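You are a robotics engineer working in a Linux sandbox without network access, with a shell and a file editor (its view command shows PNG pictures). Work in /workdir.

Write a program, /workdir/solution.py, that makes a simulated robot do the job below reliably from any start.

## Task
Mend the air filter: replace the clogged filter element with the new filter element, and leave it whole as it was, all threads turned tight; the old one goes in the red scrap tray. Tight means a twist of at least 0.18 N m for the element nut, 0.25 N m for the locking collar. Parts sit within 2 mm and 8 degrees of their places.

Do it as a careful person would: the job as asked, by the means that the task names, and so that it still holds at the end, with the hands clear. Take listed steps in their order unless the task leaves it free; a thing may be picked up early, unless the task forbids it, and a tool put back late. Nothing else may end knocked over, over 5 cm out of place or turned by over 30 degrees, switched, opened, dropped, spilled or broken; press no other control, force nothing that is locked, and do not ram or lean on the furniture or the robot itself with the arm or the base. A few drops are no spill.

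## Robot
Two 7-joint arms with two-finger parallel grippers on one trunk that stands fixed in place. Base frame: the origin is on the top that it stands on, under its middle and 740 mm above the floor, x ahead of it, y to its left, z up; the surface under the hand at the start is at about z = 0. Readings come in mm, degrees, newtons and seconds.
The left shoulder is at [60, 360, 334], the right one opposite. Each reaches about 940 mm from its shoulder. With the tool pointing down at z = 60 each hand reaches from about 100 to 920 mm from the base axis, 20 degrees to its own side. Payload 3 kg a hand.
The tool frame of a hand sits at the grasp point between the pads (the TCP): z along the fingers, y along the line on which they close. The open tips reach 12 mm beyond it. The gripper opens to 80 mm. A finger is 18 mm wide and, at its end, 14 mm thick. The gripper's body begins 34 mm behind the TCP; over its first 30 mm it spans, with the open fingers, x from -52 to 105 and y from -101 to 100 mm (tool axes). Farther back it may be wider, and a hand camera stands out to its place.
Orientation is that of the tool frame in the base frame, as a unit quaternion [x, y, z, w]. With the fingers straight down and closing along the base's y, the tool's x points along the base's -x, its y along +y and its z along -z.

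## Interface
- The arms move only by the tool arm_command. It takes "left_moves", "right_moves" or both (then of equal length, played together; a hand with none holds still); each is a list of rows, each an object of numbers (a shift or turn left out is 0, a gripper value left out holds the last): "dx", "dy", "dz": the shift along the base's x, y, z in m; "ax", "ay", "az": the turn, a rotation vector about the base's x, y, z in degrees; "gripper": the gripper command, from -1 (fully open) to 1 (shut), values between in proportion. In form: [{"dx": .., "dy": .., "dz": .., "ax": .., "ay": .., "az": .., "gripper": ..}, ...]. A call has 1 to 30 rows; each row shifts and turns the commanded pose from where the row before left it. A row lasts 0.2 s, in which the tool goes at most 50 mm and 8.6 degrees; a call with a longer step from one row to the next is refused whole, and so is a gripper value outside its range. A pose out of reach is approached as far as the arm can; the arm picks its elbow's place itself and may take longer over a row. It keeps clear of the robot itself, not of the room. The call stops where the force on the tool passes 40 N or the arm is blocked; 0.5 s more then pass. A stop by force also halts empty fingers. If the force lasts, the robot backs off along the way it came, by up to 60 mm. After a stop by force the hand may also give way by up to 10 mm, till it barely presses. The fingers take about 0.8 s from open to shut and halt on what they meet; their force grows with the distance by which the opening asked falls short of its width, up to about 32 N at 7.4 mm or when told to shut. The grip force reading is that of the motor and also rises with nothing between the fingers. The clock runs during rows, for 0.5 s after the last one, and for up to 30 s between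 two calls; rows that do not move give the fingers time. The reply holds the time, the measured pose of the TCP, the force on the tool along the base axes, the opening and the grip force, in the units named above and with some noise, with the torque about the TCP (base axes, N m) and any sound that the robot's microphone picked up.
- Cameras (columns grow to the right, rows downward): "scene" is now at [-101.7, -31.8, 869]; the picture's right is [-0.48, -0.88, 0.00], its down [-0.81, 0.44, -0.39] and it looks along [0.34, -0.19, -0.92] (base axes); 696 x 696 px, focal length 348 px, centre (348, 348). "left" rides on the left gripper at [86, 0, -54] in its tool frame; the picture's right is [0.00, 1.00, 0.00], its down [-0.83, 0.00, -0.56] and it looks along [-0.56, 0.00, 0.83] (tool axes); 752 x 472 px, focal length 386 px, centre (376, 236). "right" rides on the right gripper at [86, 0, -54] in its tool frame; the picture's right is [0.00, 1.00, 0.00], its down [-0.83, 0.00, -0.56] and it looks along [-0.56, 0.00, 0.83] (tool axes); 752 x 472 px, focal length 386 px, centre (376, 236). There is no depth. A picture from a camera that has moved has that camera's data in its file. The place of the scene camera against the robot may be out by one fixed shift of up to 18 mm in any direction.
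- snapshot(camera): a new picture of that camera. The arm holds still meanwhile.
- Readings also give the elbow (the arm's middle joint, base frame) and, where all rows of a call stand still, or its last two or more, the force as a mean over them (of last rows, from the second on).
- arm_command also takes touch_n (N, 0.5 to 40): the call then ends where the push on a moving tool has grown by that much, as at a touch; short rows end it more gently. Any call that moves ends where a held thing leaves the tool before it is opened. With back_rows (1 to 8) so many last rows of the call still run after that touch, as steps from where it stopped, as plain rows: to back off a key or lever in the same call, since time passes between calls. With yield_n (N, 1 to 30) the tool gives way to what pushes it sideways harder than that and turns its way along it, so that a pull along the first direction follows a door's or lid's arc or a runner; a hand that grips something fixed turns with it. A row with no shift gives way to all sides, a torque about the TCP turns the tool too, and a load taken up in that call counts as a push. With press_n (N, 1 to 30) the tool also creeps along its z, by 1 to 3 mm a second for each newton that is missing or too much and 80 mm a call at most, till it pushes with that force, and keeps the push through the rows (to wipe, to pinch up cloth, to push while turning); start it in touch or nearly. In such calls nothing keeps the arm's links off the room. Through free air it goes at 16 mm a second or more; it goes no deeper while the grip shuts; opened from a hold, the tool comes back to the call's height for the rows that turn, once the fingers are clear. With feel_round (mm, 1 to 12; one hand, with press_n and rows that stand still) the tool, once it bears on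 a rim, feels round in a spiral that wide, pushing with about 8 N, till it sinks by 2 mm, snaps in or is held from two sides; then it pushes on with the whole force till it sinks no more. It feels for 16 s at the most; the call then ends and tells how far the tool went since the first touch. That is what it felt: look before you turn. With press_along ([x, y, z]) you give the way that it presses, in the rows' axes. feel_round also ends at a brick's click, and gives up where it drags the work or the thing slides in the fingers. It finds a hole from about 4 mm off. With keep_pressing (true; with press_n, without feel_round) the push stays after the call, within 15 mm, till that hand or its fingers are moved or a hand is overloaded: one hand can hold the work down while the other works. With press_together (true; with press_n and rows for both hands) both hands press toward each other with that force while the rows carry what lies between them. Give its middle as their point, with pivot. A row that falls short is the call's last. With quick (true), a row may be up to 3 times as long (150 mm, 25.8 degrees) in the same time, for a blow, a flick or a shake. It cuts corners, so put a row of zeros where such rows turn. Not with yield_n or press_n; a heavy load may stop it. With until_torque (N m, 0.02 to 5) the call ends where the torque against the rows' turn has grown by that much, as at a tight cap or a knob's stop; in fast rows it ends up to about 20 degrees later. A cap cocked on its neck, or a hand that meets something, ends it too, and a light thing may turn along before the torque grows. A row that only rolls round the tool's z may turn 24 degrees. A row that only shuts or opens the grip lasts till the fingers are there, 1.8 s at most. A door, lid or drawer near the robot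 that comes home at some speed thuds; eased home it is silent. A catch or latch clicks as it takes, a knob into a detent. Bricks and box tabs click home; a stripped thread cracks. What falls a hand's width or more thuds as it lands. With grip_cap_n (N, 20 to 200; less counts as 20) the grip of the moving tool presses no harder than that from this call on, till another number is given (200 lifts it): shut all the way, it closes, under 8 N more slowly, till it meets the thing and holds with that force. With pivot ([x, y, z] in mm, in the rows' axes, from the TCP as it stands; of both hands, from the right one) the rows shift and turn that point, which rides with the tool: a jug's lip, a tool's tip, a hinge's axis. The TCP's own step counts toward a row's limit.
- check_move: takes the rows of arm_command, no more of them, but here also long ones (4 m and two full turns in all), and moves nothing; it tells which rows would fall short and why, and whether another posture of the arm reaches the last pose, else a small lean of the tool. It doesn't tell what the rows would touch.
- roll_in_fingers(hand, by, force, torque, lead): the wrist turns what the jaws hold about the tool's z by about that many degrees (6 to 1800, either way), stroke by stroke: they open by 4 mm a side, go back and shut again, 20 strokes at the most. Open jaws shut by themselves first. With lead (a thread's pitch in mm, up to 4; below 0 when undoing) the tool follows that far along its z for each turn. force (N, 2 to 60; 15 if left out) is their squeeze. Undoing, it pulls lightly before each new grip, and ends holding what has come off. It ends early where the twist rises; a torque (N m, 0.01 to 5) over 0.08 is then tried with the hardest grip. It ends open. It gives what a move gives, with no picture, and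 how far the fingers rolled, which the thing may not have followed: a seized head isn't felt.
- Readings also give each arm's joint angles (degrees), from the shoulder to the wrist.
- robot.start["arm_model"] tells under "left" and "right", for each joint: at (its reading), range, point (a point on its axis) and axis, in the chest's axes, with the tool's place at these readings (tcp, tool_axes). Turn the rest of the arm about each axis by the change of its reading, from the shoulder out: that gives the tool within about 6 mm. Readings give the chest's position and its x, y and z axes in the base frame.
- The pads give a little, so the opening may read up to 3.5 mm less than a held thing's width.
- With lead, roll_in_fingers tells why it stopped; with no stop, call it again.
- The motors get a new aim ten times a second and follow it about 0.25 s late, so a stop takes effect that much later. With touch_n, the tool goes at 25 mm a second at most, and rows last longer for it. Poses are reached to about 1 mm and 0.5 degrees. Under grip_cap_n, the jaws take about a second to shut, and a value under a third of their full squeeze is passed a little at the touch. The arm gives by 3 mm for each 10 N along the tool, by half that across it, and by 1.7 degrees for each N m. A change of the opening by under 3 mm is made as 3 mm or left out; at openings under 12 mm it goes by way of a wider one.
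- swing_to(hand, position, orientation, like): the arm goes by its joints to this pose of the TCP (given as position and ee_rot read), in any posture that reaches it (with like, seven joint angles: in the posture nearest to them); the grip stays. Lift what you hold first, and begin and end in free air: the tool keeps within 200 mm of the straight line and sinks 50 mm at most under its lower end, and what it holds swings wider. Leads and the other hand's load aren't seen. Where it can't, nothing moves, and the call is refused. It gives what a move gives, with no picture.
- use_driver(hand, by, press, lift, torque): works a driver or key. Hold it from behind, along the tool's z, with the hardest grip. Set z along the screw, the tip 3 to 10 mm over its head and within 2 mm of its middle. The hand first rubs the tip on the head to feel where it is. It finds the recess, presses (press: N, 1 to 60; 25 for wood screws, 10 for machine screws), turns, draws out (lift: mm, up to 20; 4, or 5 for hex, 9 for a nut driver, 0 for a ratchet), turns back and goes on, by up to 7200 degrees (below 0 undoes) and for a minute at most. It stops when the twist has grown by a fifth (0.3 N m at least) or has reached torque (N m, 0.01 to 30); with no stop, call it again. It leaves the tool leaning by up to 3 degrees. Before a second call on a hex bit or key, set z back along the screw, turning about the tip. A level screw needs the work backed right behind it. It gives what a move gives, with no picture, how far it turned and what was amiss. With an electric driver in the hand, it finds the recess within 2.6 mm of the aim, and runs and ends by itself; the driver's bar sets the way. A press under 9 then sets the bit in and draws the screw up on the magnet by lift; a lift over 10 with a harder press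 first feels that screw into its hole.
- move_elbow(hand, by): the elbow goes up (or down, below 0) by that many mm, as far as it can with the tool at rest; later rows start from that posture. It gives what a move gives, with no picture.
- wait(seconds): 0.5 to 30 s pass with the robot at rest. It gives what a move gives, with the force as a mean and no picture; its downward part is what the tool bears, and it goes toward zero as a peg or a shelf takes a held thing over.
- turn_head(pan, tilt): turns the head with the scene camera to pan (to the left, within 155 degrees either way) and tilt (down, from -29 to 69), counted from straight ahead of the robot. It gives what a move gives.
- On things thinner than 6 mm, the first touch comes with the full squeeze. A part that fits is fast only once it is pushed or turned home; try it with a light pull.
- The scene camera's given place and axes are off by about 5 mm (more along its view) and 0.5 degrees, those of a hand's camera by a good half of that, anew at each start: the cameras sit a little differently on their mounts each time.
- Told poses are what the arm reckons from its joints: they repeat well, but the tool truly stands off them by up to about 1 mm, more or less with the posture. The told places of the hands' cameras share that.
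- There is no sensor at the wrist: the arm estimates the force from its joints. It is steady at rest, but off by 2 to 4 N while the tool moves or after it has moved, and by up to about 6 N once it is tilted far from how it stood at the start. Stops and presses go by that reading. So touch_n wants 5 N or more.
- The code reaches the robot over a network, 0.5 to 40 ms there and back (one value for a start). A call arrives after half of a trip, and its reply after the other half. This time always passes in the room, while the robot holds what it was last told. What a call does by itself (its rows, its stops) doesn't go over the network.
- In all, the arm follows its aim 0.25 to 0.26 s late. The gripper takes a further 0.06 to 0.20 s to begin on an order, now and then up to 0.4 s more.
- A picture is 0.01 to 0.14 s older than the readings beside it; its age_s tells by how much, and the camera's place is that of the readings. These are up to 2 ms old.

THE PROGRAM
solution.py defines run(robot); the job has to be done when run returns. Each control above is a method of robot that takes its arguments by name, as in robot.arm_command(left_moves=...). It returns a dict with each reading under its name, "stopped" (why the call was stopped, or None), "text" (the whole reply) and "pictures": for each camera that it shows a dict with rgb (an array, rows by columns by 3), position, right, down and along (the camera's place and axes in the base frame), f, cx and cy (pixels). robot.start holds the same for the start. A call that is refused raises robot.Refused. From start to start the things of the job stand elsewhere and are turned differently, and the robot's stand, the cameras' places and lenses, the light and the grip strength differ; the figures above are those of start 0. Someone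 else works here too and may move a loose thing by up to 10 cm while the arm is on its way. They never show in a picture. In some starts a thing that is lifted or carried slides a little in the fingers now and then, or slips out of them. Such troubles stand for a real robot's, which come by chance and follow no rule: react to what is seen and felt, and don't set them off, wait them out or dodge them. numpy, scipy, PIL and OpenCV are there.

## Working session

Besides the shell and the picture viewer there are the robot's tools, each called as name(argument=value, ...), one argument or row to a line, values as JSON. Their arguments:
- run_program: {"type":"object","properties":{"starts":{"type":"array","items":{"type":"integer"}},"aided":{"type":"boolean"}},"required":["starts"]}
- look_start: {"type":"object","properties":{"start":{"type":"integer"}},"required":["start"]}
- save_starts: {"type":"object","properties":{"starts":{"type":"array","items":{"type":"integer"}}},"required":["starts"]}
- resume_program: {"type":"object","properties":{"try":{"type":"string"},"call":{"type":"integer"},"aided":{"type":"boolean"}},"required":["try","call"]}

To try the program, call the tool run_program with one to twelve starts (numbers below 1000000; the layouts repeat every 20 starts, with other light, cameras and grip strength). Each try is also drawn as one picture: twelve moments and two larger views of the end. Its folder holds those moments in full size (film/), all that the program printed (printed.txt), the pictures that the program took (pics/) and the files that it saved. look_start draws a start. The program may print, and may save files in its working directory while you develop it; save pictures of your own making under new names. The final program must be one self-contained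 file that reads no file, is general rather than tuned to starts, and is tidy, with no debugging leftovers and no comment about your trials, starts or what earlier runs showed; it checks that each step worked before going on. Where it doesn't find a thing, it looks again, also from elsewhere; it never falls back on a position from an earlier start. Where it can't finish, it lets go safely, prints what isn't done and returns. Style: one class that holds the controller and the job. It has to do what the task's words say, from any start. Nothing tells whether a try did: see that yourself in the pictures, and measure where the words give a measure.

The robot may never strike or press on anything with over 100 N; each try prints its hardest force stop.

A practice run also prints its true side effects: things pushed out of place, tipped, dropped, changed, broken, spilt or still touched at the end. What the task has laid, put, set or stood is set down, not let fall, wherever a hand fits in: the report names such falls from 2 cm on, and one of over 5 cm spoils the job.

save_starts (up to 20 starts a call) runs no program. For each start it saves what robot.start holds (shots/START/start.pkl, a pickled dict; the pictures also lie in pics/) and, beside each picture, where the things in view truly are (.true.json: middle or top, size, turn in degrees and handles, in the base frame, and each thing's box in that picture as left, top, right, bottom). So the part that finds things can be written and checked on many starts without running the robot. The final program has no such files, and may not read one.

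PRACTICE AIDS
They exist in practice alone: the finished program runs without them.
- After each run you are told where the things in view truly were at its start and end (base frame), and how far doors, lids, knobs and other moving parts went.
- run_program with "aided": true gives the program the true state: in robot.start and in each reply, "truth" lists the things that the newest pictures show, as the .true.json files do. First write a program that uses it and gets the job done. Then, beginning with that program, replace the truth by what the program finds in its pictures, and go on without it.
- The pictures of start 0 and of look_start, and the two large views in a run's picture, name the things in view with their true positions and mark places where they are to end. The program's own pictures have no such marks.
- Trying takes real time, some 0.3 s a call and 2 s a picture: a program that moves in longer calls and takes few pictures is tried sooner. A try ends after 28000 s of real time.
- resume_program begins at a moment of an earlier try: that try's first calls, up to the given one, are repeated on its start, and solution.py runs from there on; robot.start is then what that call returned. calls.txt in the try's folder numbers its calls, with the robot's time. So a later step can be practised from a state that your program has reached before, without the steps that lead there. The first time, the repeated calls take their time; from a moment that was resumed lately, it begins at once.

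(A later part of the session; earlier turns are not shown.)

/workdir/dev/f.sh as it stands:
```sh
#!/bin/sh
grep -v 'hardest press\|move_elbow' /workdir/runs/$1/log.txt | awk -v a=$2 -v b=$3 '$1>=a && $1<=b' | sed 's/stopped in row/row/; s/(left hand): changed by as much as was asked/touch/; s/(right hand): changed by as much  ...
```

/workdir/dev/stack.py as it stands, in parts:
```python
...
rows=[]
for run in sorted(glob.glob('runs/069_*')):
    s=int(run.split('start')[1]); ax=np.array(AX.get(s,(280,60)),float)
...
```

```bash
cd /workdir && cut -c1-150 runs/073_start118/log.txt | sed 's/stopped in row/row/;s/(left hand): changed by as much as was asked//;s/{.press_n.*-1\]}/FEEL/;s/{.touch_n.: \(.\)}/t\1/' | awk '{$1=$1};1' | sed -n '14,20p;40,64p'
```

```text
135 949.7 t7 p [280. -40.1 153.3] F [-0.3, 0.8, 3.4] Tz 0.07 w 37.7 row 24 (left hand): changed by as much as was ask
147 974.2 t7 p [280. -40. 154.3] F [-1.4, 0.7, 2.6] Tz 0.05 w 37.7 row 10 (left hand): changed by as much as was ask
161 1005.8 t7 p [280.1 -40.2 155. ] F [1.4, 1.5, 2.8] Tz 0.07 w 37.7 row 10 (left hand): changed by as much as was aske
174 1026.4 t7 p [279.1 -41.4 165.5] F [2.3, 4.4, 6.0] Tz 0.0 w 23.6 row 17 (left hand): passed its limit at 40 N (the r
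175 1034.7 FEEL p [277.6 -39.5 167.8] F [4.3, 3.0, 2.3] Tz 0.08 w 9.4 row 2 (
176 1051.8 FEEL p [278. -41.7 167.1] F [16.0, 10.6, 10.8] Tz -0.02 w 9.2 the left tool
187 1077.6 t7 p [279. -41.2 153.6] F [2.4, 1.1, 1.3] Tz 0.03 w 37.6 row 15 (left hand): changed by as much as was aske
438 1601.5 t7 p [278.2 -41. 153.9] F [2.6, 1.3, 3.4] Tz 0.03 w 37.4 row 11 (left hand): changed by as much as was aske
450 1622.7 t7 p [279.3 -42.4 155.1] F [2.0, 1.2, 2.0] Tz 0.11 w 37.4 row 23 (left hand): changed by as much as was aske
464 1648.7 t7 p [279.1 -42.3 154.1] F [1.2, 2.7, 3.0] Tz 0.13 w 37.4 row 11 (left hand): changed by as much as was aske
474 1674.9 t7 p [279.8 -42.3 155.2] F [1.5, 1.3, 2.1] Tz -0.06 w 37.4 row 23 (left hand): changed by as much as was ask
483 1692.3 t7 p [280.5 -41.2 160.1] F [1.0, 1.3, 1.2] Tz 0.07 w 37.4 row 19 (left hand): changed by as much as was aske
484 1694.0 FEEL p [280.3 -42.3 160.3] F [2.1, 2.0, 5.7] Tz 0.05 w 37.4 row 2
485 1697.4 FEEL p [279.2 -43.4 162.7] F [2.7, 3.8, 6.3] Tz 0.08 w 37.3 row 2
500 1725.2 t7 p [280.3 -41.1 153.5] F [-0.6, -1.0, 3.8] Tz 0.08 w 43.3 row 13 (left hand): changed by as much as was as
513 1755.8 t7 p [279.9 -40.8 154.7] F [0.9, 1.4, 2.0] Tz 0.1 w 43.2 row 6
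524 1776.5 t7 p [278.7 -40.4 153.8] F [0.1, 2.2, -0.3] Tz 0.01 w 43.3 row 24 (left hand): changed by as much as was ask
535 1801.3 t7 p [278.8 -40.3 151.8] F [1.5, 0.8, 1.8] Tz 0.08 w 43.3 row 14 (left hand): changed by as much as was aske
549 1833.9 t7 p [279.2 -40.5 153.3] F [0.7, 0.8, 2.3] Tz 0.08 w 43.0 row 12 (left hand): changed by as much as was aske
561 1854.8 t7 p [279.2 -40.1 154.7] F [1.1, 1.8, 1.5] Tz 0.11 w 43.0 row 23 (left hand): changed by as much as was aske
573 1880.0 t7 p [279.7 -40.3 153.1] F [1.9, 2.7, 1.4] Tz -0.08 w 43.1 row 14 (left hand): changed by as much as was ask
590 1915.5 t7 p [279.5 -40.3 153.5] F [1.2, 1.3, 1.6] Tz 0.02 w 43.0 row 16 (left hand): changed by as much as was aske
604 1938.6 t7 p [279.5 -40.8 152.8] F [0.1, 1.4, 1.8] Tz 0.14 w 43.2 row 25 (left hand): changed by as much as was aske
615 1962.5 t7 p [280. -40.5 154.5] F [1.3, 2.1, 2.0] Tz 0.05 w 43.0 row 10 (left hand): changed by as much as was aske
626 1992.5 t7 p [279.9 -40.7 153.9] F [1.6, 0.5, 2.2] Tz 0.11 w 43.3 row 10 (left hand): changed by as much as was aske
635 2011.7 t7 p [279.5 -41. 152.6] F [0.7, 1.5, 0.8] Tz -0.07 w 43.2 row 25 (left hand): changed by as much as was ask
649 2035.6 t7 p [280.5 -41.4 159.5] F [1.2, 1.3, 3.1] Tz 0.03 w 43.0 row 28 (left hand): changed by as much as was aske
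650 2038.5 FEEL p [279.6 -40.6 153.3] F [2.0, -0.7, 2.7] Tz -0.13 w 43.0 row
661 2068.4 t7 p [279.7 -40.7 153.6] F [1.0, 3.4, 1.6] Tz 0.11 w 43.0 row 10 (left hand): changed by as much as was aske
674 2090.9 t7 p [278.5 -39.7 153.4] F [2.2, 2.9, 0.2] Tz -0.03 w 43.0 row 26 (left hand): changed by as much as was ask
688 2116.8 t7 p [277.3 -40. 154.1] F [0.3, 0.7, 2.9] Tz -0.08 w 43.0 row 9 (left hand): changed by as much as was aske
703 2150.8 t7 p [279.3 -40.1 154. ] F [0.4, 1.1, 2.1] Tz 0.02 w 43.0 row 15 (left hand): changed by as much as was aske
```

```bash
cd /workdir && cp dev/core.py solution.py && python3 -m py_compile solution.py && md5sum solution.py runs/069_start2012/solution.py runs/070_start3220/solution.py && sed -i "s/runs\/069_/runs\/070_/; s/^AX=.*/AX={3003:(280,10),3066:(230,10),3109:(280,10),3130:(280,-40),3162:(180,60),3219:(230,10),3220:(280,-40)}/" dev/stack.py && python3 dev/stack.py && grep -c "" solution.py && grep -n "^class \|^def \|^import \|^from " solution.py
```

```text
f13c1eecbeacada839db2a4dc1371fce  solution.py
f13c1eecbeacada839db2a4dc1371fce  runs/069_start2012/solution.py
f13c1eecbeacada839db2a4dc1371fce  runs/070_start3220/solution.py
1322
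7:from collections import namedtuple
9:import cv2
10:import numpy as np
11:from scipy.optimize import least_squares
12:from scipy.spatial.transform import Rotation
56:def pose(point, yaw=0.0, tilt=0.0):
60:def raised(p, by):
64:def at_height(p, z):
68:def attitude(poses):
72:def wrist(poses):
76:def shoulder(hand):
80:def heading(azimuth):
85:def apart(a, b):
90:def ramp(values, low, high):
94:def disc(radius):
98:def cylinder(base, radius, bottom, top, axis=UP, rings=2, count=32):
106:def project(view, points):
111:def ground(view, pixels, z):
118:def outline(view, points):
122:def sample(view, colour, points):
129:def blobs(mask):
133:def filled(outlines, shape):
137:def with_glare(chart, glare):
145:class FilterMender:
1321:def run(robot):
```

View /tmp/m.png

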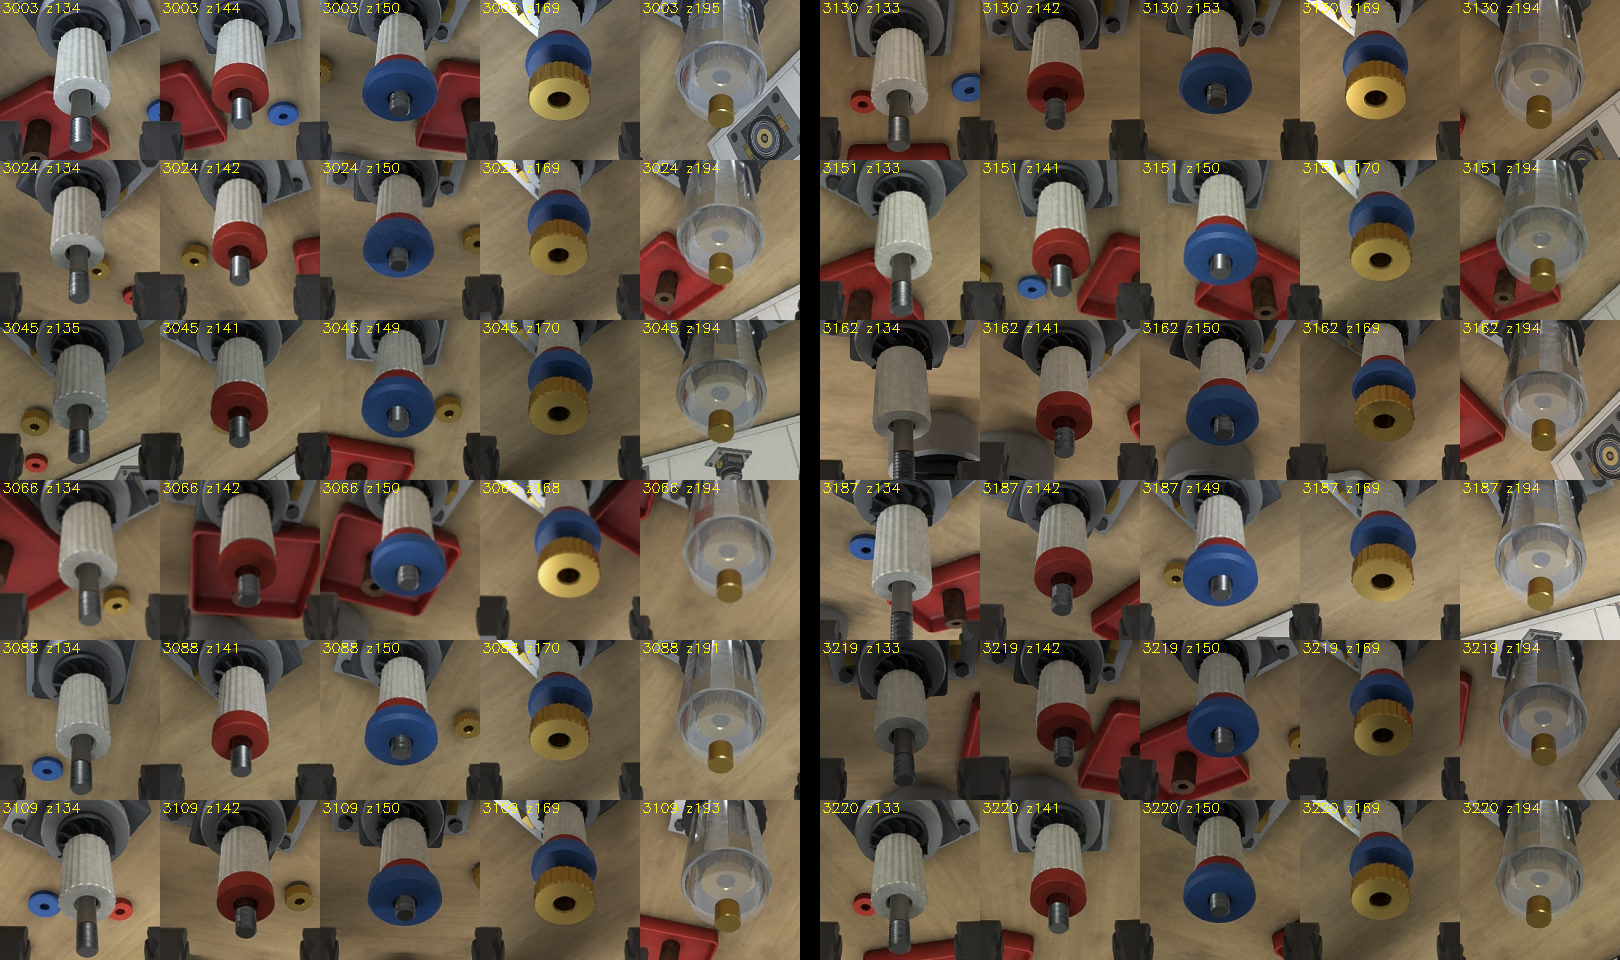

